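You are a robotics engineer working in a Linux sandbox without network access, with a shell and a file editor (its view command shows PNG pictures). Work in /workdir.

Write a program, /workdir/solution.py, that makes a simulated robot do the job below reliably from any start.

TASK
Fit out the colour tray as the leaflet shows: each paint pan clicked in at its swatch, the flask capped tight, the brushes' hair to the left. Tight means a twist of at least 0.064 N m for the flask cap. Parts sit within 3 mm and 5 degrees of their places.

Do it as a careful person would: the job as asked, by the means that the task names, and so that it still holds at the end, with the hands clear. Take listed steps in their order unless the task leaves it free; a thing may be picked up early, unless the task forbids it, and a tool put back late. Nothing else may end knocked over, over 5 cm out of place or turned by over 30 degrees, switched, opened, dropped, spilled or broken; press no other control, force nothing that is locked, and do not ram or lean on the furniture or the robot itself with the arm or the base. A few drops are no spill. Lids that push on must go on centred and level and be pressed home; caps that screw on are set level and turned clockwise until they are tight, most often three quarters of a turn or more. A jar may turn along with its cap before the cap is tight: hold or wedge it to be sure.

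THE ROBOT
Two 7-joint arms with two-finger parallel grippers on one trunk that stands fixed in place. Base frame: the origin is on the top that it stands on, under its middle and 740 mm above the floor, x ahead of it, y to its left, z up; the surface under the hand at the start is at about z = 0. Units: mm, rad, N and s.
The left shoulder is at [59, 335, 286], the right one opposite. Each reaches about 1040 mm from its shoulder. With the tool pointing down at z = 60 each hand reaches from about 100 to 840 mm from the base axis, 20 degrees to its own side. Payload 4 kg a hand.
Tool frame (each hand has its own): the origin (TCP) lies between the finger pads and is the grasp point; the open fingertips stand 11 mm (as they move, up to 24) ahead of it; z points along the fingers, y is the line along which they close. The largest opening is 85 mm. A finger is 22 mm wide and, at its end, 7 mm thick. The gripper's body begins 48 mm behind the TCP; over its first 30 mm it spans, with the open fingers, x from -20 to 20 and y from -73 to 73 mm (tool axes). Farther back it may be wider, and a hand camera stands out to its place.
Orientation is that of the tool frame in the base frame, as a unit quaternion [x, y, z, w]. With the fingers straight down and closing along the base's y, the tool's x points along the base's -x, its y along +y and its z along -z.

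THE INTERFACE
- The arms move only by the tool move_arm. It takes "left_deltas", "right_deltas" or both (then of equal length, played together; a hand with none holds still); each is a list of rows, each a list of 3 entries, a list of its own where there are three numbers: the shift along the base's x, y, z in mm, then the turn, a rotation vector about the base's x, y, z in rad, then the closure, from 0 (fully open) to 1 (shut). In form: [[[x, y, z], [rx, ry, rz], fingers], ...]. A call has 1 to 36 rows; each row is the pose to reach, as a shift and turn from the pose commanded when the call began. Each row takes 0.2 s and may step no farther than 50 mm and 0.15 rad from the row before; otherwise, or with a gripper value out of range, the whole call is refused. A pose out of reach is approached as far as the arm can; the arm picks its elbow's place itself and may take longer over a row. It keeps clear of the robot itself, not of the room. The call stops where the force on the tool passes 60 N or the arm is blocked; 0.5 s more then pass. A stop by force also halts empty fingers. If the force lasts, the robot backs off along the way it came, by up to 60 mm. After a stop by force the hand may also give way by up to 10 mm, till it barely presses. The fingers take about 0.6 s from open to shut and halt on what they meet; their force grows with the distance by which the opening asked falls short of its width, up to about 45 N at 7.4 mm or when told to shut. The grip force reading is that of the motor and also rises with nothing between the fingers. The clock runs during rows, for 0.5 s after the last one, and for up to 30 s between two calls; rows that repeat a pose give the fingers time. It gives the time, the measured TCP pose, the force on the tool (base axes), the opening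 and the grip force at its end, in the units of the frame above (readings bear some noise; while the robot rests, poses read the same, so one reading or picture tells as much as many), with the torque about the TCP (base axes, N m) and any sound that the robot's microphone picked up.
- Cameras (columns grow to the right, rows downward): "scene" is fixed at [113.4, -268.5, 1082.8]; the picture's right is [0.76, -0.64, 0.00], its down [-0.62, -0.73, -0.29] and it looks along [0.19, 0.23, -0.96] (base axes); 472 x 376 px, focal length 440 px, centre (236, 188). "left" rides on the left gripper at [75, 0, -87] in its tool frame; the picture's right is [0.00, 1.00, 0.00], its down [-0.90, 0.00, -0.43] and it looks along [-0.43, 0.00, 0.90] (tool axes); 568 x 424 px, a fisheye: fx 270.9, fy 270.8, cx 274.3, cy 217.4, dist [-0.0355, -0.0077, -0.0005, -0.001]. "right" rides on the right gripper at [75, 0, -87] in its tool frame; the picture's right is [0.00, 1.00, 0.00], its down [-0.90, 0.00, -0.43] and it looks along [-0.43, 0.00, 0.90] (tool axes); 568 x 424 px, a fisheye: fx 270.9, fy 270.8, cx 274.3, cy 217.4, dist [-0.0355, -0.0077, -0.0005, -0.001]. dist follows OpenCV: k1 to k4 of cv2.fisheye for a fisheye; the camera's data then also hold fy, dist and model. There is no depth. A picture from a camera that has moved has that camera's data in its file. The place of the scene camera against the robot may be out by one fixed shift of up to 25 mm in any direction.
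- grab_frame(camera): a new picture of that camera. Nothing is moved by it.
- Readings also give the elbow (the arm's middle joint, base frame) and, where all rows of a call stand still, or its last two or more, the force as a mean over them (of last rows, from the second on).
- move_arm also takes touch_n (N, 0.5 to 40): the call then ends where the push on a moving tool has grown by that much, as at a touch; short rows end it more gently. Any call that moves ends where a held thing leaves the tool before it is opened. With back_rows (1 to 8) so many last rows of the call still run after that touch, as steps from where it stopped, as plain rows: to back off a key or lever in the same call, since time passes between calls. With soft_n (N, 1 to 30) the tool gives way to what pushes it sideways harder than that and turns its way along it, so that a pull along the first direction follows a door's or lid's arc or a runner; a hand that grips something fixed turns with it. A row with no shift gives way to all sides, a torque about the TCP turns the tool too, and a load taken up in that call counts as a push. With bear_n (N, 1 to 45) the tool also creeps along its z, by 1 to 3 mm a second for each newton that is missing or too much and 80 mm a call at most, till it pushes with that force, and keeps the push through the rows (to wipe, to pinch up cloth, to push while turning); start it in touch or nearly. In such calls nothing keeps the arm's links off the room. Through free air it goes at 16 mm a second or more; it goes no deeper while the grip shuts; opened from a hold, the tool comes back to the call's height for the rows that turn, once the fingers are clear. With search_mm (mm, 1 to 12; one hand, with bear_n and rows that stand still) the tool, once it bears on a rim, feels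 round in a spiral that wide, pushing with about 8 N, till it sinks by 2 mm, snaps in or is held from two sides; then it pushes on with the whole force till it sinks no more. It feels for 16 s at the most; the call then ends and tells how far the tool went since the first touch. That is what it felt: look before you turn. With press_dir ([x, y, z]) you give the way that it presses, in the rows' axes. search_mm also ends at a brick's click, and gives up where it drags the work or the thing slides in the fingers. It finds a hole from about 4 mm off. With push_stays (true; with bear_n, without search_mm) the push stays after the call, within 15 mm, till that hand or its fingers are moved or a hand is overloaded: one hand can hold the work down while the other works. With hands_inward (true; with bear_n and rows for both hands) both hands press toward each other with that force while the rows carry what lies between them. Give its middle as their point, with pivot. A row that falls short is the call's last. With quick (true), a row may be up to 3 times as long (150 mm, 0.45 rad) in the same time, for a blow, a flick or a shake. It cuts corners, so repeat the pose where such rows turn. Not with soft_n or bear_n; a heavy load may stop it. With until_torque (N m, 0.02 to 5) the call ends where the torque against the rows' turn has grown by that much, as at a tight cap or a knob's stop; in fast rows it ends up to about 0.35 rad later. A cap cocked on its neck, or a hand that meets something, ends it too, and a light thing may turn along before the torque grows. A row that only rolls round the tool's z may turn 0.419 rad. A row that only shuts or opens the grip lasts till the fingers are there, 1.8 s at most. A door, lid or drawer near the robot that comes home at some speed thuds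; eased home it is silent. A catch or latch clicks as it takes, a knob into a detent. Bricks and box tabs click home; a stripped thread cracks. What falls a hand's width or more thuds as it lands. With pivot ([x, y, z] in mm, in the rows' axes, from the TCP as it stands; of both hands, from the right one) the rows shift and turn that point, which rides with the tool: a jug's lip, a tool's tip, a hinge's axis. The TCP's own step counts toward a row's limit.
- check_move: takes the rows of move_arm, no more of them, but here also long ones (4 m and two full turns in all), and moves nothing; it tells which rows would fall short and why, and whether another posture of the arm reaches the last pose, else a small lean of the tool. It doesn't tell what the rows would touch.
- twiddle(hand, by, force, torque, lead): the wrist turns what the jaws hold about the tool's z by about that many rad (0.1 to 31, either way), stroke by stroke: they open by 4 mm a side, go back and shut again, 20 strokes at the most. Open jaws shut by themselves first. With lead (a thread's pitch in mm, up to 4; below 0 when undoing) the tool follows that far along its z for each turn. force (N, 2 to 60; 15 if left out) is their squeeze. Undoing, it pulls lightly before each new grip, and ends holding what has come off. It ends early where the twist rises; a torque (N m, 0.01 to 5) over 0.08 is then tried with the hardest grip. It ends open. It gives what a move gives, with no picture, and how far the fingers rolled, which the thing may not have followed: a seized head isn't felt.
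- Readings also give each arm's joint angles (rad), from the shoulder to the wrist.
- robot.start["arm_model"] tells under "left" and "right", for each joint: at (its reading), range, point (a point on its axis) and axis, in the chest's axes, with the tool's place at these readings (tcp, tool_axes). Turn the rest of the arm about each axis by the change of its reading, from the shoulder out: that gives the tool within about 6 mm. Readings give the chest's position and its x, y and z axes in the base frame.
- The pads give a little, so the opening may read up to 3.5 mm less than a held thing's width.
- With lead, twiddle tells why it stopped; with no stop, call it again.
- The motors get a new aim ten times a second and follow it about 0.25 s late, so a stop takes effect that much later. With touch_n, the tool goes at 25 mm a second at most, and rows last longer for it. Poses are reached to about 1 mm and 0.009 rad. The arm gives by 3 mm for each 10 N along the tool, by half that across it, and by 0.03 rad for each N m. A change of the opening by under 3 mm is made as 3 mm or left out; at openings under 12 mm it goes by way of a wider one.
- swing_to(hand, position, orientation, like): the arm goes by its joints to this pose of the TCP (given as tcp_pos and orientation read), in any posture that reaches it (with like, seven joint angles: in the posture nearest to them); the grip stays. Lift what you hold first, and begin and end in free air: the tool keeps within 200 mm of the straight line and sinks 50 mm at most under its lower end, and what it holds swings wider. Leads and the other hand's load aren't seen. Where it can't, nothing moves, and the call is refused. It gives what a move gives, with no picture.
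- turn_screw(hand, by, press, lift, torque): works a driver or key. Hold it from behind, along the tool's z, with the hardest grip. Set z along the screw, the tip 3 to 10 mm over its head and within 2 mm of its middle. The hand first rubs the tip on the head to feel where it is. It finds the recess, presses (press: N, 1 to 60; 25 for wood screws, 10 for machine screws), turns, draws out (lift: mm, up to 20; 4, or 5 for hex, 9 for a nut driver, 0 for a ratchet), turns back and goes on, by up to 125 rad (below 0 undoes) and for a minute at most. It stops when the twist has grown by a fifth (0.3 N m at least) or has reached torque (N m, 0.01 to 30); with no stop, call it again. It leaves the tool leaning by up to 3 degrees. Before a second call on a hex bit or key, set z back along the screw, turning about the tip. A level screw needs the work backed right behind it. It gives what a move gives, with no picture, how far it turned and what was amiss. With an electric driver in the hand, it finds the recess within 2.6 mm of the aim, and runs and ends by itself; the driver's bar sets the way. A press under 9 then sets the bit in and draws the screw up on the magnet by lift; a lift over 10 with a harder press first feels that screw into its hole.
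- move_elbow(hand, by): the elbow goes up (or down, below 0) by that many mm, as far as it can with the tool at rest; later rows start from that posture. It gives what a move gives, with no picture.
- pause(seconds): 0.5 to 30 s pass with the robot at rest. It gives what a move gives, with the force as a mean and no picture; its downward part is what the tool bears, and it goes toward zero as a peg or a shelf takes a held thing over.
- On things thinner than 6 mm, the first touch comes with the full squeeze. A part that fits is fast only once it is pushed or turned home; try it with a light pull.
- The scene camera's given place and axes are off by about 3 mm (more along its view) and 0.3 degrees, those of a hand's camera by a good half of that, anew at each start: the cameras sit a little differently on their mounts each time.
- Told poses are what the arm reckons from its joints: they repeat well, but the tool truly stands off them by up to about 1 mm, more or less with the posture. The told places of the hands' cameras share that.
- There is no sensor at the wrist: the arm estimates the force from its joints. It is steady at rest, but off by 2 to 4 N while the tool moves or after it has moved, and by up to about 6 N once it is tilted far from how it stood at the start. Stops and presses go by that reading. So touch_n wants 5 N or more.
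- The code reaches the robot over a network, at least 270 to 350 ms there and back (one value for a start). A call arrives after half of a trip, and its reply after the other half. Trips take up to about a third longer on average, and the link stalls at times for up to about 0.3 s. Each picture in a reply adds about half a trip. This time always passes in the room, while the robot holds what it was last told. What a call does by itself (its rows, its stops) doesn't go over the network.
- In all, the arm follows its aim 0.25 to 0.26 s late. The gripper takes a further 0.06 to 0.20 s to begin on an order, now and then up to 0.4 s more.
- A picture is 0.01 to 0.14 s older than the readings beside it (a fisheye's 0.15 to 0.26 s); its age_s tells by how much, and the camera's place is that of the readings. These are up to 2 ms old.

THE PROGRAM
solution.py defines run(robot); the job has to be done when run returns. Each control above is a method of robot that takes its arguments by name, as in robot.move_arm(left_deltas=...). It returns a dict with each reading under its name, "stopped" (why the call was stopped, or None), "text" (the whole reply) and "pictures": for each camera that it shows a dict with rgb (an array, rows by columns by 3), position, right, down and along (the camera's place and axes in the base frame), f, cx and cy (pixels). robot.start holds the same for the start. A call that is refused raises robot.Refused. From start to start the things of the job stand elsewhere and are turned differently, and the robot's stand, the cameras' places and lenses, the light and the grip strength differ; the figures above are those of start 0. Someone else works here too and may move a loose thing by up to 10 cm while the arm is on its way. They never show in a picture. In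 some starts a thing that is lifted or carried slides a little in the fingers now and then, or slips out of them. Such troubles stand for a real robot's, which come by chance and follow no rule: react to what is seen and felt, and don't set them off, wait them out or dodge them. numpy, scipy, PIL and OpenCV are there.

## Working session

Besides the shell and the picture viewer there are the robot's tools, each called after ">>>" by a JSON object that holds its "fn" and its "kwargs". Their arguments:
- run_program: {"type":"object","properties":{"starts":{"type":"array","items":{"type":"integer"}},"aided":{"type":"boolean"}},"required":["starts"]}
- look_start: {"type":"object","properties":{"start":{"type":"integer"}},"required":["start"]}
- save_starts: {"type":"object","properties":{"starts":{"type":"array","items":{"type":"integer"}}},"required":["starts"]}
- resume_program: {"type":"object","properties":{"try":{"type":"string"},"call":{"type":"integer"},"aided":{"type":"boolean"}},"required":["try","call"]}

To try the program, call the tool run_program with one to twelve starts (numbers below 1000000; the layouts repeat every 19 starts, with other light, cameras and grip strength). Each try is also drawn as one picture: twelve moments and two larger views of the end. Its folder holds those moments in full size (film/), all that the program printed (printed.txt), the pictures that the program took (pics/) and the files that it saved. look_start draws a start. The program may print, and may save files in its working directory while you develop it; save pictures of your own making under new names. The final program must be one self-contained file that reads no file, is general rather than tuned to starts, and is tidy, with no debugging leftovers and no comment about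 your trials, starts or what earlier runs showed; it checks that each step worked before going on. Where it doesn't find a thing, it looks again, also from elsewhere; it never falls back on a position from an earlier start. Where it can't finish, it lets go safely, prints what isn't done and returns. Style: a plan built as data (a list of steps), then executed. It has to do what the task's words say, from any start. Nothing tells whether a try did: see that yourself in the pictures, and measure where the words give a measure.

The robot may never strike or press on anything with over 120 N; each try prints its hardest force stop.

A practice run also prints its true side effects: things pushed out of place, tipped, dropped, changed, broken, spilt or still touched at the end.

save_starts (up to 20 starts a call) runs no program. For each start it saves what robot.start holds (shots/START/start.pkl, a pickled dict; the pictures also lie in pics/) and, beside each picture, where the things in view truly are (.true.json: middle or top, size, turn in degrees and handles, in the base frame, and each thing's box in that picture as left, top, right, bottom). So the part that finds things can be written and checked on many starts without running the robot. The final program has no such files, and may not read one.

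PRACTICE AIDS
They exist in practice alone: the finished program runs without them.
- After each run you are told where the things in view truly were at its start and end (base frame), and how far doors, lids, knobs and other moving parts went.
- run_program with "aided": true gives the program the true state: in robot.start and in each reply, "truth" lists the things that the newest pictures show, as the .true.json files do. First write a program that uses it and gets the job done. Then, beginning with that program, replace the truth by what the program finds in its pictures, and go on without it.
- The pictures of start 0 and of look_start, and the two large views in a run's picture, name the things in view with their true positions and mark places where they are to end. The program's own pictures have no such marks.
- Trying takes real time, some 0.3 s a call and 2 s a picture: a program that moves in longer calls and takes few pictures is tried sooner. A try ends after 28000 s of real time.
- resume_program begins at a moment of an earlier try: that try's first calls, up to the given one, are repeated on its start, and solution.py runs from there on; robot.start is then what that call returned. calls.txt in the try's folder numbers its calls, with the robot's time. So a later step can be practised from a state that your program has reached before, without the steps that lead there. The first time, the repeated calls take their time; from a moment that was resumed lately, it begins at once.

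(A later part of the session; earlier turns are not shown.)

```bash
cd /workdir && cat src/g_job.py
```

```text
# ---------------------------------------------------------------- seating a held part

TIGHT = 0.064    # N m
PITCH = 2.5      # of the cap's thread


class Flaw(Exception):
    """A part has been left at its place, but not as it should be."""


def lower_in(arm, goal, force):
    """Lines up over the goal and goes down till the part touches."""
    arm.move([goal.moved(10 * UP), goal.moved(-3 * UP)], touch_n=force)


def above(arm, goal):
    return arm.pose.place[2] - goal.place[2]


def feel_round(arm, force):
    """For a part that has come down on the rim."""
    arm.move([arm.pose] * 3, bear_n=force, search_mm=3.5)


def press(arm, force):
    arm.move([arm.pose.moved(-40 * UP)], touch_n=force)


def lay_in(arm, goal):
    """For a part that drops into its well or notch."""
    lower_in(arm, goal, 7)
    for _ in range(2):
        if 1.6 < above(arm, goal) < 7:
            feel_round(arm, 10)
    if above(arm, goal) > 1.6:
        return False
    arm.let_go()
    return True


def click_in(arm, goal):
    """For a pan. If it doesn't snap in while it is held, the fingertips press it home."""
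    arm.clicked = False
    lower_in(arm, goal, 8)
    if 2.8 < above(arm, goal) < 7 and not arm.clicked:
        feel_round(arm, 20)
    if not arm.clicked:
        if above(arm, goal) > 2.8:
            return False
        press(arm, 18)
    arm.let_go()
    for force in (20, 32):
        if not arm.clicked:
            arm.grip(12)
            press(arm, force)
            arm.rise(20)
    if not arm.clicked:
        raise Flaw('it lies in its well, but no click was heard')
    return True


def twist_held(arm):
    """Turns the cap on a little with a firm grip, and measures the twist as the torque that goes on opening."""
    opening, slack = arm.opening, arm.reading('moment')[2]
    arm.grip(CAP.size[0] - 8)
    for _ in range(4):
        arm.move([arm.pose.moved(spin=-0.1 * UP)] * 2)
        if arm.reading('moment')[2] - slack > 2.5 * TIGHT:
            break
    loaded = arm.reading('moment')[2]
    arm.grip(opening)
    return loaded - arm.reading('moment')[2]


def twiddle(arm, by, **options):
    arm.reply = arm.robot.twiddle(hand=arm.side, by=by, force=25, **options)
    arm.opening = arm.width
    return abs(float(re.search(r'fingers rolled: (\S+)', arm.reply['text'])[1]))


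def screw_on(arm, goal):
    """For the cap. One that jams at once or never comes tight is undone again."""
    lower_in(arm, goal, 6)
    if above(arm, goal) > 6.5:
        feel_round(arm, 8)
    if above(arm, goal) > 6.5:
        return False
    rolled = 0.0
    for _ in range(3):
        rolled += twiddle(arm, 13, torque=2 * TIGHT, lead=PITCH)
        if arm.reply['stopped'] and twist_held(arm) > 1.5 * TIGHT:
            if rolled < 2.5:
                break
            arm.let_go()
            return True
    twiddle(arm, -min(rolled + 2, 13), lead=-PITCH)
    arm.grip(CAP.size[0] - 8)
    return False


# ---------------------------------------------------------------- the plan

@dataclass(eq=False)
class Step:
    name: str
    kind: Kind
    well: tuple          # where on the tray it belongs
    level: float         # the height of its foot there
    seat: object         # the function that seats it
    colour: tuple = None
    needs: str = None    # a step without which it can't be taken
    done: bool = False   # whether the part is at its place
    fault: str = 'not begun'

    @property
    def kinds(self):
        return [self.kind] + [kind for kind in TIPPED if kind.name == self.kind.name]

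    def off_colour(self, sighting):
        return 0.5 * math.tanh(8 * ((sighting.tint - tint_of(*self.colour)) ** 2).sum()) if self.colour else 0.0

    def likeness(self, sighting):
        return sighting.quality - self.off_colour(sighting) if sighting.kind.name == self.kind.name else 0.0


def make_plan(paints):
    """The leaflet's steps, in its order."""
    return [*(Step(f'{paint} pan', PAN, well, FLOOR, click_in, PAINTS[paint]) for paint, well in zip(paints, PAN_WELLS)),
            Step('eraser', ERASER, (62, 2), FLOOR, lay_in),
            Step('mixing tile', TILE, (94, -60), FLOOR, lay_in),
            Step('back cup', CUP, (122, 60), FLOOR, lay_in),
            Step('front cup', CUP, (122, 2), FLOOR, lay_in),
            Step('flask', FLASK, (62, 60), FLOOR, lay_in),
            Step('flask cap', CAP, (62, 60), FLOOR + FLASK.height, screw_on, needs='flask'),
            Step('red brush', BRUSH, (-54, -50), NOTCH, lay_in, (4, 0.62, 1)),
            Step('blue brush', BRUSH, (-54, -78), NOTCH, lay_in, (219, 0.58, 1))]


# Bearing toward the middle, radius, height, roll and lean of the poses from which a hand looks the table over.
LOOKOUTS = [(-10, 240, 240, 35, 0), (-10, 240, 240, 70, -10), (40, 300, 190, 70, 25), (50, 300, 190, 105, 0),
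            (10, 300, 240, 180, 10)]
MORE_LOOKOUTS = [(5, 390, 240, 35, 5), (10, 250, 190, 35, 25), (70, 260, 190, 35, 25), (40, 420, 240, 35, 0),
                 (80, 240, 200, 105, 0), (0, 330, 200, 270, 10), (0, 240, 200, 90, -15), (20, 400, 220, 150, 10)]
TRAVEL = 110.0    # an empty hand's height on its way
DETOUR = 12.0     # the cost of setting a part down on the way, on the scale of Bench.awkwardness


# ---------------------------------------------------------------- doing it

@dataclass(eq=False)
class Hold:
    """A way to grip a part: the tool's pose in the part's axes, and the width that the fingers meet."""
    tool: Pose
    width: float
    lean: float
    final: bool      # whether the part can be seated, or a tipped one turned over, when held like this
    over: Pose = None    # for turning it over: the axes that it then has, in those that it has now

    @property
    def opening(self):
        return self.width + 13


def turning_holds(kind):
    """Leaning grips from which the hand can swing the part over its foot's edge, till it settles by itself."""
    length, width = kind.size[0], kind.size[-1]
    across = about_z(math.pi / 2 if abs(kind.turned.size[-1] - width) > 5 else 0)
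    hinge = Pose(np.array([-length / 2, 0, 0]), Rot.from_rotvec([0, 74 * DEG, 0]))
    over = hinge * Pose(np.array([-kind.height / 2, 0, 0]), across)
    for yaw, lean in ((0, 42), (0, 36), (180, -32), (180, -38)):
        turn = tool_turn(yaw * DEG, lean * DEG)
        ahead = turn.apply(UP)
        tips = np.maximum(kind.height / 2 * UP + 6 * ahead, [1.5 - length / 2 - 11 * ahead[2], 0, 1.5 - 11 * ahead[0]])
        for way in range(kind.symmetry):
            spin = Pose.flat(0, 0, 0, 2 * math.pi * way / kind.symmetry)
            yield Hold(spin * Pose(tips - fingertips(width) * ahead, turn), width, lean * DEG, True, spin * over)


@functools.cache
def holds(kind):
    found = list(turning_holds(kind)) if kind.turned else []
    for lean in np.radians([0] if kind is BRUSH else [0, -8, -16, -23, -30, -36, -42]):
        for quarters in np.arange(0, 4, 0.25 if kind.round else 2 if kind.turned else 1):
            width = kind.size[0 if kind.round or quarters % 2 else 1]
            turn = tool_turn(quarters * math.pi / 2, lean)
            tips = max(kind.tips, 1.5 + 11 * math.sin(-lean)) if lean else kind.tips
            if width < 65:
                tool = Pose(tips * UP - fingertips(width) * turn.apply(UP), turn)
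                found.append(Hold(tool, width, lean, lean == 0 and width == kind.size[-1] and not kind.turned))
    return found


class Job:
    def __init__(self, robot):
        self.arms = [Arm(robot, 'right'), Arm(robot, 'left')]
        self.arm = self.arms[1]      # the one at work; the other one is parked
        self.bench = Bench()
        self.hold = None             # how it holds a part, if it does
        self.held = None             # that part's pose in the tool's axes
        self.taken = None            # the sighting of that part where it was taken
        self.mishaps = {}            # where the last one with such a part was, by its kind and colour
        self.lookouts = []           # those from which no hand has looked since the last mishap
        self.unseen = None           # where the last close look showed nothing

    def route_to(self, goal, height, opening, then=()):
        if self.arm.twisted and not self.hold:
            self.park()
        self.arm.mind_elbow()
        return self.bench.safe_route(self.arm, goal, height, opening, then)

    def park(self):
        """Takes the hand up and out of the way, where there is room to untwist the arm."""
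        arm = self.arm
        roll = np.clip(math.degrees(arm.polar(arm.pose)[3]), 25, 335)
        goal = arm.station(0, *PARKING, arm.outward * roll, 0)
        if np.linalg.norm(goal.place - arm.pose.place) > 10:
            arm.mind_elbow()
            arm.travel(self.bench.safe_route(arm, goal, TRAVEL + 40, arm.opening) or arm.route(goal, 300))
        if arm.twisted and arm.pose.place[2] > 300:
            arm.swing_to(goal)

    def switch_to(self, arm):
        if arm is not self.arm:
            self.park()
            self.arm = arm

    def look_from(self, arm, lookout):
        """A list of the one view from there, or an empty one if the hand can't go there."""
        self.switch_to(arm)
        route = self.route_to(arm.station(*lookout), TRAVEL + 40, OPEN)
        if route is None:
            return []
        arm.travel(route, OPEN)
        return [arm.look()]

    def survey(self):
        """Looks the table over with both hands, sets their cameras right by the tray, and makes the plan."""
        bench, everything = self.bench, []
        for arm in self.arms:
            views, seen = [], []
            for lookout in LOOKOUTS + MORE_LOOKOUTS:
                views += self.look_from(arm, lookout)
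                if views and lookout[0] > 0 and bench.follow_tray(views[-1]):
                    fits = [(view, refit_tray(view, bench.tray, ())) for view in views]
                    seen = [(view, fit) for view, fit in fits if fit and fit.share > 0.75]
                if len(views) >= len(LOOKOUTS) and len(seen) >= 2:
                    break
            if seen:
                arm.mount, bench.tray = calibrate(*zip(*seen))
            for view in views:
                view.set_mount(arm.mount)
            everything += views
        if bench.tray is None:
            raise Mishap('the tray was not found')
        bench.plan = make_plan(bench.read_swatches(everything))
        bench.take_in(everything)
        bench.draw_chart(everything)

    def look_at(self, place, offset):
        """A list of the one view of a place from over it, so far to one side, or an empty one."""
        arm, eye, ways = self.arm, place * [1, 1, 0] + offset + 260 * UP, []
        for spin, spare in itertools.product(np.radians(range(-135, 181, 45)), np.radians([-12, 0, 12])):
            yaw = yaw_and_lean(arm.pose.turn)[0] + spin
            turn = tool_turn(yaw, 4 * DEG + spare + math.atan2(unit(yaw) @ offset, eye[2]))
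            pose = Pose(eye - turn.apply(CAMERA), turn)
            roll = abs(arm.polar(pose)[3] - arm.polar(arm.pose)[3])
            ways.append((self.bench.awkwardness(arm, pose, OPEN, []) + roll + 8 * abs(spare), pose))
        for cost, pose in sorted(ways, key=lambda way: way[0])[:4]:
            route = self.route_to(pose, TRAVEL, OPEN) if cost < 15 else None
            if route:
                arm.travel(route, OPEN)
                return [arm.look()]
        return []

    def search(self, step, place):
        """Looks at a place from all sides for the step's part, which may have tipped over or lie on something."""
        views = []
        for arm in sorted(self.arms, key=lambda arm: apart(arm.shoulder, place) - 250 * (arm is self.arm)):
            if len(views) < 4:
                self.switch_to(arm)
                for offset in (0 * UP, *(80 * unit(degrees * DEG) for degrees in range(45, 360, 90))):
                    views += self.look_at(place, offset)
        if views:
            self.bench.follow_tray(views[0])
            self.bench.take_in(views)
            self.bench.take_in_fallen(step, views, place)

    def places_to_search(self, step):
        """At the last mishap with such a part, and round about."""
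        middle = self.mishaps.get((step.kind, step.colour))
        places = [] if middle is None else [middle, *(middle + 170 * unit(k * math.pi / 3) for k in range(6))]
        return [place for place in places if self.bench.chart.room(place[None])[0] > -40]

    def renew_lookouts(self):
        self.lookouts = [(arm, lookout) for arm in self.arms for lookout in MORE_LOOKOUTS + LOOKOUTS
                         if self.bench.awkwardness(arm, arm.station(*lookout), OPEN, []) < 6]

    def locate(self, step):
        """The step's part; if it is missing or in doubt, the hands look for it from elsewhere."""
        places, checks = self.places_to_search(step), 3
        while True:
            thing = self.bench.things().get(step)
            if thing and not (thing.doubtful and checks and self.lookouts):
                return thing
            if thing:
                checks -= 1
                self.lookouts.sort(key=lambda way: apart(way[0].station(*way[1]).at([75, 0, 220]), thing.pose.place))
            elif places:
                self.search(step, places.pop(0))
                continue
            elif self.lookouts:
                self.lookouts.sort(key=lambda way: way[0] is not self.arm)
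            else:
                raise Mishap('it was not found')
            self.bench.take_in(self.look_from(*self.lookouts.pop(0)))

    def ways_home(self, arm, step, blocks):
        """The final holds that the arm can take at the step's well, each with its cost."""
        home, ways = self.bench.home(step), []
        for hold in filter(lambda hold: hold.final, holds(step.kind)):
            tool = home * hold.tool
            cost = self.bench.awkwardness(arm, tool, hold.width + 11, blocks)
            if cost < math.inf:
                ways.append((cost + 0.02 * apart(tool.at([75, 0, 0]), self.bench.tray.place), hold))
        return ways

    def ranked(self, ways, arm, step, hold, start):
        """Those of the ways home that suit a part which is held like this and comes from that pose, best first."""
        roll, home = arm.polar(start)[3], self.bench.home(step)
        return sorted(((cost + 0.3 * abs(arm.polar(home * way.tool)[3] - roll), way) for cost, way in ways
                       if hold.final and (step.kind is not BRUSH or way is hold)), key=lambda row: row[0])

    def ways_to_take(self, step, pose, blocks, homes, candidates, detour):
        """Rows of cost, arm and hold for taking a part at this pose, and whether it can then go straight home."""
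        for arm, ways in homes.items():
            roll = arm.polar(arm.pose)[3]
            for hold in candidates:
                tool = pose * hold.tool
                cost = self.bench.awkwardness(arm, tool, hold.opening, blocks)
                if cost < math.inf:
                    cost += 0.3 * abs(arm.polar(tool)[3] - roll) + 2 * (arm is not self.arm) + 4 * abs(hold.lean)
                    if hold.over:
                        yield cost, arm, hold, False
                    else:
                        onward = min((row[0] for row in self.ranked(ways, arm, step, hold, tool)), default=math.inf)
                        yield cost + min(onward, detour), arm, hold, onward < detour

    def choose(self, step, thing, failed, detour):
        """The hold for taking the part, whether it can then go straight home, and the route to over the part."""
        kind, blocks = thing.kind, self.bench.blocks(but=thing)
        homes = {arm: self.ways_home(arm, step, blocks) for arm in self.arms}
        options = self.ways_to_take(step, thing.pose, blocks, homes, holds(kind), detour)
        for _, arm, hold, direct in sorted(options, key=lambda way: way[0] + 5 * failed.count(way[1:3]))[:40]:
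            self.switch_to(arm)
            tool = thing.pose * hold.tool
            clear = max(kind.top + 18, tallest(blocks, [tool], 60) + 8 - thing.pose.place[2])
            route = self.route_to(tool.moved((clear - kind.tips) * UP), TRAVEL, hold.opening, then=[tool])
            if route:
                return hold, direct, route
        self.bench.forget(thing)
        raise Mishap('no hand can take it')

    def look_closely(self, step, thing):
        """The part as it is seen from just over it, or as a search saw it where that look has failed before."""
        bench, proof = self.bench, 0.6 if thing.doubtful else 0.4
        seen = sight(self.arm.look(), thing.kind, thing.pose, (7, 7, 10), proof=proof)
        if seen is None and self.unseen is not None and apart(self.unseen, thing.pose.place) < 6:
            return thing
        if seen is None:
            self.unseen = thing.pose.place
            raise Mishap('it is not where it was seen')
        seen.votes = [seen.share] * 2
        bench.sightings.append(seen)
        if step.colour and bench.things().get(step) is not seen:
            raise Mishap('from near, this is another one')
        bench.forget(seen)
        return seen

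    def pick(self, step, thing, hold):
        self.bench.forget(thing)
        self.taken = thing if thing.rough else self.look_closely(step, thing)
        arm, kind, pose = self.arm, thing.kind, self.taken.pose
        tool = pose * hold.tool
        arm.move([tool.moved(min(kind.top - kind.tips + 6, 30) * UP), tool], touch_n=12)
        if above(arm, tool) > (6 if thing.rough else 2.5):
            raise Mishap('the fingers met something on the way down')
        arm.grip(0.0 if thing.rough else max(0.0, hold.width - 8))
        if thing.rough and arm.width > 5:
            hold = replace(hold, width=arm.width)
        if not -4 < arm.width - hold.width < 1.5:
            arm.grip(hold.opening)
            raise Mishap('the fingers did not close on it')
        landed = pose.inverse() * arm.pose
        across = hold.tool.turn.apply([0, 1.0, 0])
        self.hold, self.held = hold, Pose(landed.place - (landed.place @ across) * across, hold.tool.turn).inverse()
        arm.load = with_radius(self.held.at(outline(kind.top / 2, kind.size, spacing=40)[:, :3]), kind.top / 2)

    def carry(self, step, goal, level):
        """Carries the part, clear of what is on the way, till it hangs over the goal with its foot at that level.

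        Tells whether there was a way.
        """
        arm, tool, blocks = self.arm, goal * self.held.inverse(), self.bench.blocks()
        hang, radius = tool.place[2] - goal.place[2], step.kind.radius + 50 + 120 * abs(self.hold.lean)
        route, height = arm.route(tool, TRAVEL), -1.0
        while route and height < (needed := max(level, tallest(blocks, route, radius) + 12) + 15 * bool(self.hold.over)):
            height = needed
            route = self.route_to(raised(tool, level + hang), height + hang, self.hold.width, then=[tool])
        if route:
            arm.follow(route)
        if not self.holding:
            raise Mishap('it slipped out of the fingers')
        return bool(route)

    @property
    def holding(self):
        return self.hold is not None and abs(self.arm.width - self.hold.width) < 5

    def check_held(self, view, step):
        """Follows the part if it has slid in the fingers."""
        tool = self.arm.pose
        view.gap = 1.03 * self.hold.width + 1
        freedoms = np.hstack([tool.turn.apply(np.eye(3)[:2]), np.zeros((2, 3))])
        fit = fit_edges(view, step.kind.edges, tool * self.held, np.array([5, 1.5]), freedoms)
        if fit.share > 0.6 and np.linalg.norm(fit.pose.place - (tool * self.held).place) > 2.3:
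            self.held = tool.inverse() * fit.pose

    def carry_over_well(self, step):
        arm, bench = self.arm, self.bench
        level = max(block.pose.place[2] + block.height for block in bench.tray_blocks()) + 5
        for _, way in self.ranked(self.ways_home(arm, step, bench.blocks()), arm, step, self.hold, arm.pose):
            self.hold, self.held = way, self.held * Pose(np.zeros(3), self.hold.tool.turn * way.tool.turn.inv())
            if self.carry(step, bench.home(step), level):
                return
        raise Mishap('this hand cannot bring it to its place')

    def bring_home(self, step):
        arm, bench = self.arm, self.bench
        for _ in range(4):
            self.carry_over_well(step)
            expected, view = bench.home(step), arm.look()
            if not bench.follow_tray(view):
                arm.rise(90)
                if not bench.follow_tray(arm.look()):
                    break
                continue
            self.check_held(view, step)
            home = bench.home(step)
            if apart(home.place, expected.place) < 10 and abs(wrap(home.yaw - expected.yaw)) < 5 * DEG:
                if step.seat(arm, home * self.held.inverse()):
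                    return
                arm.rise(15)
        raise Mishap('it could not be seated')

    def free_spots(self, radius, blocks, homes):
        """Rows of cost and place on the bare table, within reach of an arm that can seat the part."""
        chart = self.bench.chart
        spots = np.array([(x, y, 5) for x in range(100, 560, 20) for y in range(-460, 461, 20)], float)

        def stretch(arm, least):
            distance = np.hypot(*(spots - arm.shoulder).T[:2])
            return 0.2 * np.maximum(0, least - distance) + 0.04 * np.maximum(0, distance - 560)

        efforts = {arm: min((cost for cost, _ in ways), default=math.inf) for arm, ways in homes.items()}
        takers = [arm for arm in self.arms if efforts[arm] <= min(efforts.values()) + 4]
        room = np.minimum(least_gaps(blocks + ROBOT, with_radius(spots, radius)), chart.room(spots) - radius)
        costs = (0.3 * np.maximum(0, 35 - room) + 0.05 * np.maximum(0, 100 - chart.read(chart.to_tall, spots))
                 + np.min([stretch(arm, 275) + 2 * (arm is not self.arm) for arm in takers], axis=0)
                 + stretch(self.arm, 150) + 0.003 * np.linalg.norm(spots - self.arm.pose.place, axis=1))
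        found = []
        for k in np.argsort(costs):
            if room[k] > 8 and len(found) < 14 and all(apart(spots[k], other) > 45 for _, other in found):
                found.append((costs[k], spots[k]))
        return found

    def resting_poses(self, step, kind):
        """Poses at which the held part can be set down as that kind, first those with the easiest way on."""
        arm, blocks, rows = self.arm, self.bench.blocks(), []
        roll, final = arm.polar(arm.pose)[3], [hold for hold in holds(kind) if hold.final]
        homes = {taker: self.ways_home(taker, step, blocks) for taker in self.arms}

        def effort(goal):
            tool = goal * self.held.inverse()
            return self.bench.awkwardness(arm, tool, self.hold.opening, blocks) + 0.5 * abs(arm.polar(tool)[3] - roll)

        for cost, spot in self.free_spots(step.kind.radius + 15 * bool(self.hold.over), blocks, homes):
            goals = sorted((Pose.flat(*spot[:2], 0, yaw) for yaw in np.radians(range(0, 360, 30))), key=effort)
            for goal in goals[:5 if kind.turned or self.hold.over else 1]:
                onward = min((way[0] for way in self.ways_to_take(step, goal, blocks, homes, final, 3 * DETOUR)), default=99)
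                rows.append((cost + effort(goal) + onward, goal))
        return [goal for cost, goal in sorted(rows, key=lambda row: row[0]) if cost < math.inf][:25]

    def lay_down(self, level=0.0):
        """Lowers the held part till it stands on what is under it, and lets go."""
        arm = self.arm
        for force in (6, 12):
            gap = (arm.pose * self.held).place[2] - level
            if gap > 3:
                arm.move([arm.pose.moved(-(gap + 3) * UP)], touch_n=force)
        arm.let_go()
        self.hold = None

    def set_down(self, step):
        """Sets the held part on the table, to be taken anew; with a grip meant for it, a quarter turn over."""
        taken, held, over = self.taken, self.held, self.hold.over
        kind = taken.kind.turned if over else taken.kind
        self.held = held * over if over else held
        goal = next((goal for goal in self.resting_poses(step, kind) if self.carry(step, goal, 20)), None)
        if goal is None:
            kind, goal, self.held = taken.kind, taken.pose, held
            if not self.carry(step, goal, goal.place[2] + 20):
                raise Mishap('there is no room to set it down')
        self.lay_down(goal.place[2])
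        if taken.rough or (over and not kind.turned):
            self.search(step, goal.place)
        else:
            self.bench.sightings.append(replace(taken, kind=kind, pose=goal))

    def free_hand(self):
        """Lets go of whatever is in the hand, and lifts it clear."""
        arm = self.arm
        if self.holding:
            self.lay_down()
        elif arm.pose.place[2] < TRAVEL and arm.opening < arm.width - 2:
            arm.let_go()
        self.hold, arm.load = None, NO_LOAD
        arm.move([raised(arm.pose, TRAVEL)])

    def recover(self, step):
        """Frees the hand, and searches the place of a mishap unless the part could be set down."""
        if self.holding:
            self.arm.rise(15)
            with contextlib.suppress(Mishap):
                return self.set_down(step)
        self.mishaps[step.kind, step.colour] = place = self.arm.pose.at([0, 0, 20])
        self.free_hand()
        self.renew_lookouts()
        self.search(step, place)

    def carry_out(self, step):
        """Gets the step done if it can be done; its fault tells what is left amiss."""
        failed, detour = [], DETOUR
        for _ in range(12):
            thing, hold = self.locate(step), None
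            try:
                hold, direct, route = self.choose(step, thing, failed, 0 if thing.rough else detour)
                self.arm.follow(route, hold.opening)
                self.pick(step, thing, hold)
                if direct:
                    self.bring_home(step)
                    self.hold, step.done, step.fault = None, True, None
                    return
                self.set_down(step)
                detour += 0 if hold.over or thing.rough else DETOUR
            except Flaw as flaw:
                self.hold, step.done, step.fault = None, True, str(flaw)
                return
            except Mishap as mishap:
                step.fault = str(mishap)
                failed.append((self.arm, hold))
                self.recover(step)

    def work(self):
        """Goes through the plan, and once more through what is left of it."""
        for _ in range(2):
            self.renew_lookouts()
            for step in self.bench.plan:
                if not step.done and all(other.done for other in self.bench.plan if other.name == step.needs):
                    try:
                        self.carry_out(step)
                    except Mishap as mishap:
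                        step.fault = str(mishap)
                        self.free_hand()


def run(robot):
    job = Job(robot)
    for stage in (job.survey, job.work, job.free_hand, job.park):
        try:
            stage()
        except (Mishap, robot.Refused) as trouble:
            print(f'Stopped: {trouble}')
    if not job.bench.plan:
        print('Not done: the whole job')
    for step in job.bench.plan:
        if step.fault:
            print(f'Not done: {step.name} ({step.fault})')
```

```bash
cd /workdir && cat src/b_model.py src/c_view.py
```

```text
# ---------------------------------------------------------------- the kit

TRAY = (316, 194)
PLATE, FLOOR = 19.0, 14.0    # heights of the tray's white plate and of its wells' floors
RAIL_TOP, NOTCH = 34.0, 25.0
RACK = 11.5                  # the height at which the brushes are laid out
RAILS = (-90, -12)
EITHER, BRIGHT, DARK, WARM = range(4)    # an outline's inside against its outside
OUTWARD = np.array([(0, 0, 0), (-1, -1, -1), (1, 1, 1), (-1, 0, 1)])    # how red, green and blue then change
NEAR, FAR = 1, -1            # an edge counts only where both of its faces are turned to the camera, or just one


def edge(point, outward, inside=EITHER, half=0, other=UP):
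    """A point of an edge between two faces, with their normals."""
    return (*point, *outward, inside, half, *other)


def outline(z, size, inside=EITHER, half=0, middle=(0, 0), spacing=3.0):
    """Edges along a level circle (one size) or rectangle (two)."""
    if len(size) == 1:
        angles = np.linspace(0, 2 * math.pi, int(math.pi * size[0] / spacing), endpoint=False)
        places = [(angle, size[0] / 2, 0) for angle in angles]
    else:
        places = [(k * math.pi / 2, size[k % 2] / 2, t) for k, length in enumerate(np.tile(size[::-1], 2) - 4)
                  for t in np.linspace(-length / 2, length / 2, max(2, int(length / spacing) + 1))]
    return np.array([edge((*middle, z) + depth * unit(angle) + t * unit(angle + math.pi / 2), unit(angle), inside, half)
                     for angle, depth, t in places])


def barrel(stations):
    """The silhouette of a brass part that lies on its side, from rows of place along x, radius and axis height."""
    def radial(angle):
        return np.roll(unit(angle), 1)

    rows = []
    for angle in np.radians(range(0, 360, 15)):
        for k, (x, radius, height) in enumerate(stations):
            point = (x, 0, height) + radius * radial(angle)
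            if k in (0, len(stations) - 1):
                rows.append(edge(point, (np.sign(x), 0, 0), WARM, FAR, radial(angle)))
            else:
                rows.append(edge(point, radial(angle - 7.5 * DEG), WARM, FAR, radial(angle + 7.5 * DEG)))
    return np.array(rows)


def patch(z, size, middle=(0, 0)):
    """Points spread over a level rectangle."""
    x, y = np.meshgrid(np.linspace(-0.5, 0.5, 7) * size[0], np.linspace(-0.5, 0.5, 7) * size[1])
    return np.stack([x.ravel() + middle[0], y.ravel() + middle[1], np.full(x.size, z)], 1)


def brush_edges():
    """The handle's sides and end, and both ends of the ferrule; the hair points along -x."""
    sides = [edge((x, 4.5 * side, 4.5), (0, side, 0)) for x in range(-22, 48, 4) for side in (-1, 1)]
    ends = [edge((x, y, z), (way, 0, 0), inside) for y in np.linspace(-1.5, 1.5, 6)
            for x, z, way, inside in ((-53.2, 7.5, -1, BRIGHT), (-25, 8.5, 1, BRIGHT), (75, 5, 1, EITHER))]
    return np.array(sides + ends, float)


@dataclass(eq=False)
class Kind:
    """A sort of part, in one way of resting on the table. Its own origin is the middle of its foot."""
    name: str
    size: tuple          # seen from above: a diameter, or lengths along its x and y
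    height: float        # of the top that is seen from above
    symmetry: int        # how many turns about z leave it the same
    edges: np.ndarray
    face: np.ndarray     # points that show its colour
    tips: float          # how far over its foot the fingertips end when it is gripped
    well: tuple = ()
    warm: np.ndarray = None          # points that are brass or brown
    warmth: float = 0.3              # their saturation, at least
    brightness: tuple = (0.2, 9)     # of the face, against the table
    saturation: float = 1.0          # at most
    mottle: float = 1.0              # at most
    turned: 'Kind' = None            # if it has tipped over: what it becomes when its x is turned upward

    @property
    def round(self):
        return len(self.size) == 1

    @property
    def radius(self):
        return np.linalg.norm(self.size) / 2

    @property
    def top(self):
        return self.edges[:, 2].max()

    def halo(self):
        """Points all round it, a little way off."""
        return outline(self.height, tuple(length + 22 for length in self.size), spacing=5)[:, :3]


PAN = Kind('pan', (19, 30), 11, 2,
           np.vstack([outline(11, (16.5, 27.5), DARK, spacing=2), outline(11, (19.2, 30.2), BRIGHT, spacing=2)]),
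           patch(11, (10, 17)), 7.0, (19.8, 30.8), mottle=0.15)
ERASER = Kind('eraser', (22, 34), 16, 2, outline(15.7, (22, 34), spacing=2), patch(16, (13, 22)), 7.5, (23.2, 35.2),
              brightness=(1.3, 2.6), saturation=0.25, mottle=0.05)
TILE = Kind('tile', (100, 48), 15, 2, outline(14.7, (100, 48), BRIGHT), patch(15, (80, 36)), 7.0, (101.3, 49.1),
            brightness=(1.5, 9), saturation=0.2)
CUP = Kind('cup', (37.5,), 28, 12,
           np.vstack([outline(27.3, (37.2,), WARM, FAR, spacing=2), outline(28, (37.2,), BRIGHT, NEAR, spacing=2),
                      outline(0.5, (32,), WARM, NEAR, spacing=2)]),
           patch(28, (22, 22)), 12.0, (33.1,), warm=patch(28, (22, 22)))
FLASK = Kind('flask', (34, 34), 42, 4,
             np.vstack([outline(41.5, (33.7, 33.7), EITHER, FAR), outline(52, (18,), BRIGHT, spacing=2),
                        outline(0.5, (33.7, 33.7), DARK, NEAR)]),
             outline(42, (27, 27), spacing=2)[:, :3], 18.0, (35.2, 35.2),
             warm=patch(52, (11, 11)), brightness=(0, 1.5), saturation=0.5)
CAP = Kind('cap', (25.5,), 13, 12,
           np.vstack([outline(12.7, (25.3,), spacing=2), outline(0.3, (25.5,), DARK, NEAR)]),
           patch(13, (14, 14)), 3.0, warm=patch(13, (14, 14)), mottle=0.085)
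BRUSH = Kind('brush', (150, 9), 9, 1, brush_edges(), patch(5, (70, 5), (15, 0)), 0.5,
             warm=patch(5, (6, 1), (-58, 0)), warmth=0.1)


def tipped(turned, size, height, symmetry=1, edges=None, **changes):
    """A part that has tipped over. One that lies on its side has its top toward +x."""
    edges = outline(height - 0.3, size, spacing=2) if edges is None else edges
    face = patch(height, (0.55 * size[0], 0.55 * size[-1]))
    brass = face if turned.warm is not None else None
    return replace(turned, **{**dict(size=size, height=height, symmetry=symmetry, edges=edges, face=face, warm=brass,
                                     tips=max(3.0, height / 2 - 6), turned=turned), **changes})


WHITE = dict(brightness=(1.5, 9), saturation=0.18)
PAN_SIDE = tipped(PAN, (11, 30), 19, **WHITE)
CUP_SIDE = tipped(CUP, (28, 35), 35, edges=barrel([(x, 16 + max(0, x - 7) / 2.7, 17.3 + x / 11) for x in np.linspace(-14, 14, 13)]))
CAP_SIDE = tipped(CAP, (13, 25.5), 25.5, edges=barrel([(x, 12.7, 12.7) for x in np.linspace(-6.5, 6.5, 8)]), mottle=1)
TIPPED = [PAN_SIDE, tipped(PAN, (11, 19), 30, **WHITE), tipped(PAN_SIDE, (19, 30), 11, 2),
          tipped(ERASER, (16, 34), 22, 2), tipped(ERASER, (16, 22), 34, 2),
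          CUP_SIDE, tipped(CUP_SIDE, (33,), 28, 12), CAP_SIDE, tipped(CAP_SIDE, (25.5,), 13, 12),
          tipped(FLASK, (42, 34), 34, warm=patch(25, (3, 8), (28, 0)))]

# Hue (degrees), saturation and brightness against the grey table.
PAINTS = {
    'yellow': (51, 0.46, 1.62), 'orange': (23, 0.52, 1.57), 'red': (2, 0.68, 1.66), 'pink': (338, 0.30, 1.54),
    'purple': (270, 0.60, 1.54), 'blue': (229, 0.59, 1.47), 'teal': (185, 0.61, 1.43), 'green': (100, 0.61, 1.31),
    'buff': (39, 0.27, 1.55), 'umber': (18, 0.54, 1.05), 'grey': (217, 0.12, 1.27), 'black': (225, 0.11, 0.49)}

PAN_WELLS = [(-132 + 29 * k, y) for y in (55, 1) for k in range(6)]
SWATCHES = [(x, 83.4 if y > 30 else -22.4) for x, y in PAN_WELLS]
WELLS = {**{well: PAN for well in PAN_WELLS},
         (62, 2): ERASER, (94, -60): TILE, (122, 60): CUP, (122, 2): CUP, (62, 60): FLASK}


def tray_edges(filled):
    parts = [outline(PLATE, (306.4, 184.3), BRIGHT, spacing=7)]
    parts += [outline(PLATE, kind.well, DARK, middle=well, spacing=6)
              for well, kind in WELLS.items() if well not in filled]
    parts += [outline(PLATE, (21.8, 9.8), DARK, middle=swatch, spacing=8) for swatch in SWATCHES]
    return np.vstack(parts)


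# ---------------------------------------------------------------- pictures and edge fits

class View:
    """A hand camera's picture, with its lens and the part of it that the gripper leaves free."""

    def __init__(self, picture, opening, mount):
        self.picture = picture
        self.image = cv2.GaussianBlur(picture['rgb'].astype(np.float32), (0, 0), 0.6)
        self.focal, self.centre = np.array([[picture['f'], picture['fy']], [picture['cx'], picture['cy']]])
        self.gap, self.flank = 1.93 * (opening / 2 - 2), 2.6 * (opening / 2 + 22)
        self.set_mount(mount)

    def grey(self):
        """The colour of the table, which is the commonest of the dull colours in the picture."""
        colours = self.image[4:240:4, 100:460:4].reshape(-1, 3)
        dull = (np.ptp(colours, axis=1) < 0.4 * colours.max(1)) & (colours.min(1) > 40) & (colours.max(1) < 215)
        return np.median(colours[dull] if dull.any() else colours, 0) + 1

    def set_mount(self, mount):
        """Corrects the told camera by a shift (mm) and a turn (mrad) in its own axes."""
        told = np.array([self.picture[key] for key in ('right', 'down', 'along')], float)
        self.place = np.array(self.picture['position'], float) + mount[:3] @ told
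        self.axes = Rot.from_rotvec(mount[3:] / 1000).as_matrix().T @ told

    def pixels(self, points):
        q = (points - self.place) @ self.axes.T
        across = np.hypot(q[..., 0], q[..., 1]) + 1e-9
        angle = np.minimum(np.arctan2(across, q[..., 2]), 1.3)
        bent = angle * np.polyval([*self.picture['dist'][::-1], 1], angle * angle)
        return self.centre + self.focal * q[..., :2] * (bent / across)[..., None]

    def shows(self, pixels):
        side, row = np.abs(pixels[..., 0] - self.centre[0]), pixels[..., 1]
        inside = (row > 3) & (np.hypot(side, row - self.centre[1]) < 266)
        return inside & ((row < 240) | ((side < self.gap) & (row < 330)) | ((side > self.flank) & (row < 290)))

    def covers(self, points):
        """Whether these points show, and from near enough."""
        return np.linalg.norm(points.mean(0) - self.place) < 480 and self.shows(self.pixels(points)).mean() > 0.95

    def sample(self, pixels):
        pixels = pixels.astype(np.float32)
        return cv2.remap(self.image, pixels[..., 0], pixels[..., 1], cv2.INTER_LINEAR)

    def colours(self, points):
        """The colours at those of the points that show."""
        pixels = self.pixels(points)
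        pixels = pixels[self.shows(pixels)]
        return self.sample(pixels[None])[0] if len(pixels) else np.zeros((0, 3))

    def from_above(self, middle, half, z, step):
        """The plane at height z as a square picture (columns along x, rows along y), and where it is valid."""
        ticks = np.arange(-half, half + step / 2, step)
        x, y = np.meshgrid(middle[0] + ticks, middle[1] + ticks)
        points = np.dstack([x, y, np.full_like(x, z)])
        pixels = self.pixels(points)
        return self.sample(pixels), self.shows(pixels), points


SLIDE = np.eye(6)[[0, 1, 5]] * [[1], [1], [DEG]]
SLIDE_AND_RISE = np.vstack([SLIDE, np.eye(6)[2]])


@dataclass
class Fit:
    pose: Pose
    share: float = 0.0
    seen: float = 0.0
    matches: tuple = ()


def clearest(fits):
    return max(filter(None, fits), key=lambda fit: fit.share, default=None)


def robust_step(slopes, misses, stiffness):
    """The step that best takes up the misses, little swayed by outliers and held back by a prior."""
    step = np.zeros(slopes.shape[1])
    for scale in (1.5, 0.8, 0.5, 0.5):
        weighted = slopes.T / (1 + ((misses - slopes @ step) / scale) ** 2)
        step = np.linalg.solve(weighted @ slopes + np.diag(stiffness), weighted @ misses)
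    return step


def fit_edges(view, edges, pose, reach, freedoms=SLIDE):
    """Lays a model's edges on the picture's. Each freedom is a shift and a turn; the first ones are searched."""
    for stage in range(3):
        points, outward, other = pose.at(edges[:, :3]), pose.turn.apply(edges[:, 3:6]), pose.turn.apply(edges[:, 8:])
        pixels = view.pixels(points)
        wanted = edges[:, 7] * ((view.place - points) * outward).sum(1) * ((view.place - points) * other).sum(1) >= 0
        used = wanted & view.shows(pixels)
        if used.sum() < 8:
            return Fit(pose)
        points, outward, pixels, model = points[used], outward[used], pixels[used], edges[used]
        along = view.pixels(points + np.cross(other[used], outward)) - pixels
        normal = along[:, ::-1] * [1, -1] / np.linalg.norm(along, axis=1)[:, None]
        normal *= np.sign(((view.pixels(points + outward) - pixels) * normal).sum(1))[:, None]
        slopes = np.stack([((view.pixels(points + f[:3] + np.cross(f[3:], points - pose.place)) - pixels)
                            * normal).sum(1) for f in freedoms], 1)
        searched = slopes[:, :len(reach)]
        span = int(2 * (np.abs(searched) @ reach).max()) + 2 if stage == 0 else 3
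        profile = view.sample(pixels[:, None] + normal[:, None] * (np.arange(-span - 2, span + 3) / 2)[:, None])
        rise = profile[:, 4:] - profile[:, :-4]
        strength = np.linalg.norm(rise, axis=2) * ((rise * OUTWARD[model[:, 6:7].astype(int)]).sum(2) >= 0)
        rows = np.arange(len(points))
        if stage == 0:
            counts = np.clip(np.abs(searched).max(0) * reach / 1.2, 1, 12).astype(int)
            grid = np.array(list(itertools.product(*[np.linspace(-r, r, 2 * n + 1) for r, n in zip(reach, counts)])))
            index = np.rint(2 * grid @ searched.T).astype(int) + span
            gain = np.sqrt(np.minimum(strength, 150))[rows, index].mean(1)
            step = np.zeros(len(freedoms))
            step[:len(reach)] = grid[np.argmax(gain * (1 - 0.03 * ((grid / reach) ** 2).sum(1)))]
        else:
            peak = np.clip(strength.argmax(1), 1, 2 * span - 1)
            before, top, after = (strength[rows, peak + k] for k in (-1, 0, 1))
            misses = (peak - span + np.clip((before - after) / (2 * (before - 2 * top + after) - 1e-6), -1, 1)) / 2
            good = (top > 14) & (top >= before) & (top >= after)
            step = robust_step(slopes[good], misses[good], np.full(len(freedoms), 0.3))
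            good &= np.abs(misses - slopes @ step) < 0.9
        pose = pose.moved(*np.split(step @ freedoms, 2))
    matches = model[good, :3], (pixels + normal * misses[:, None])[good], normal[good]
    return Fit(pose, good.mean(), used.sum() / wanted.sum(), matches)
```

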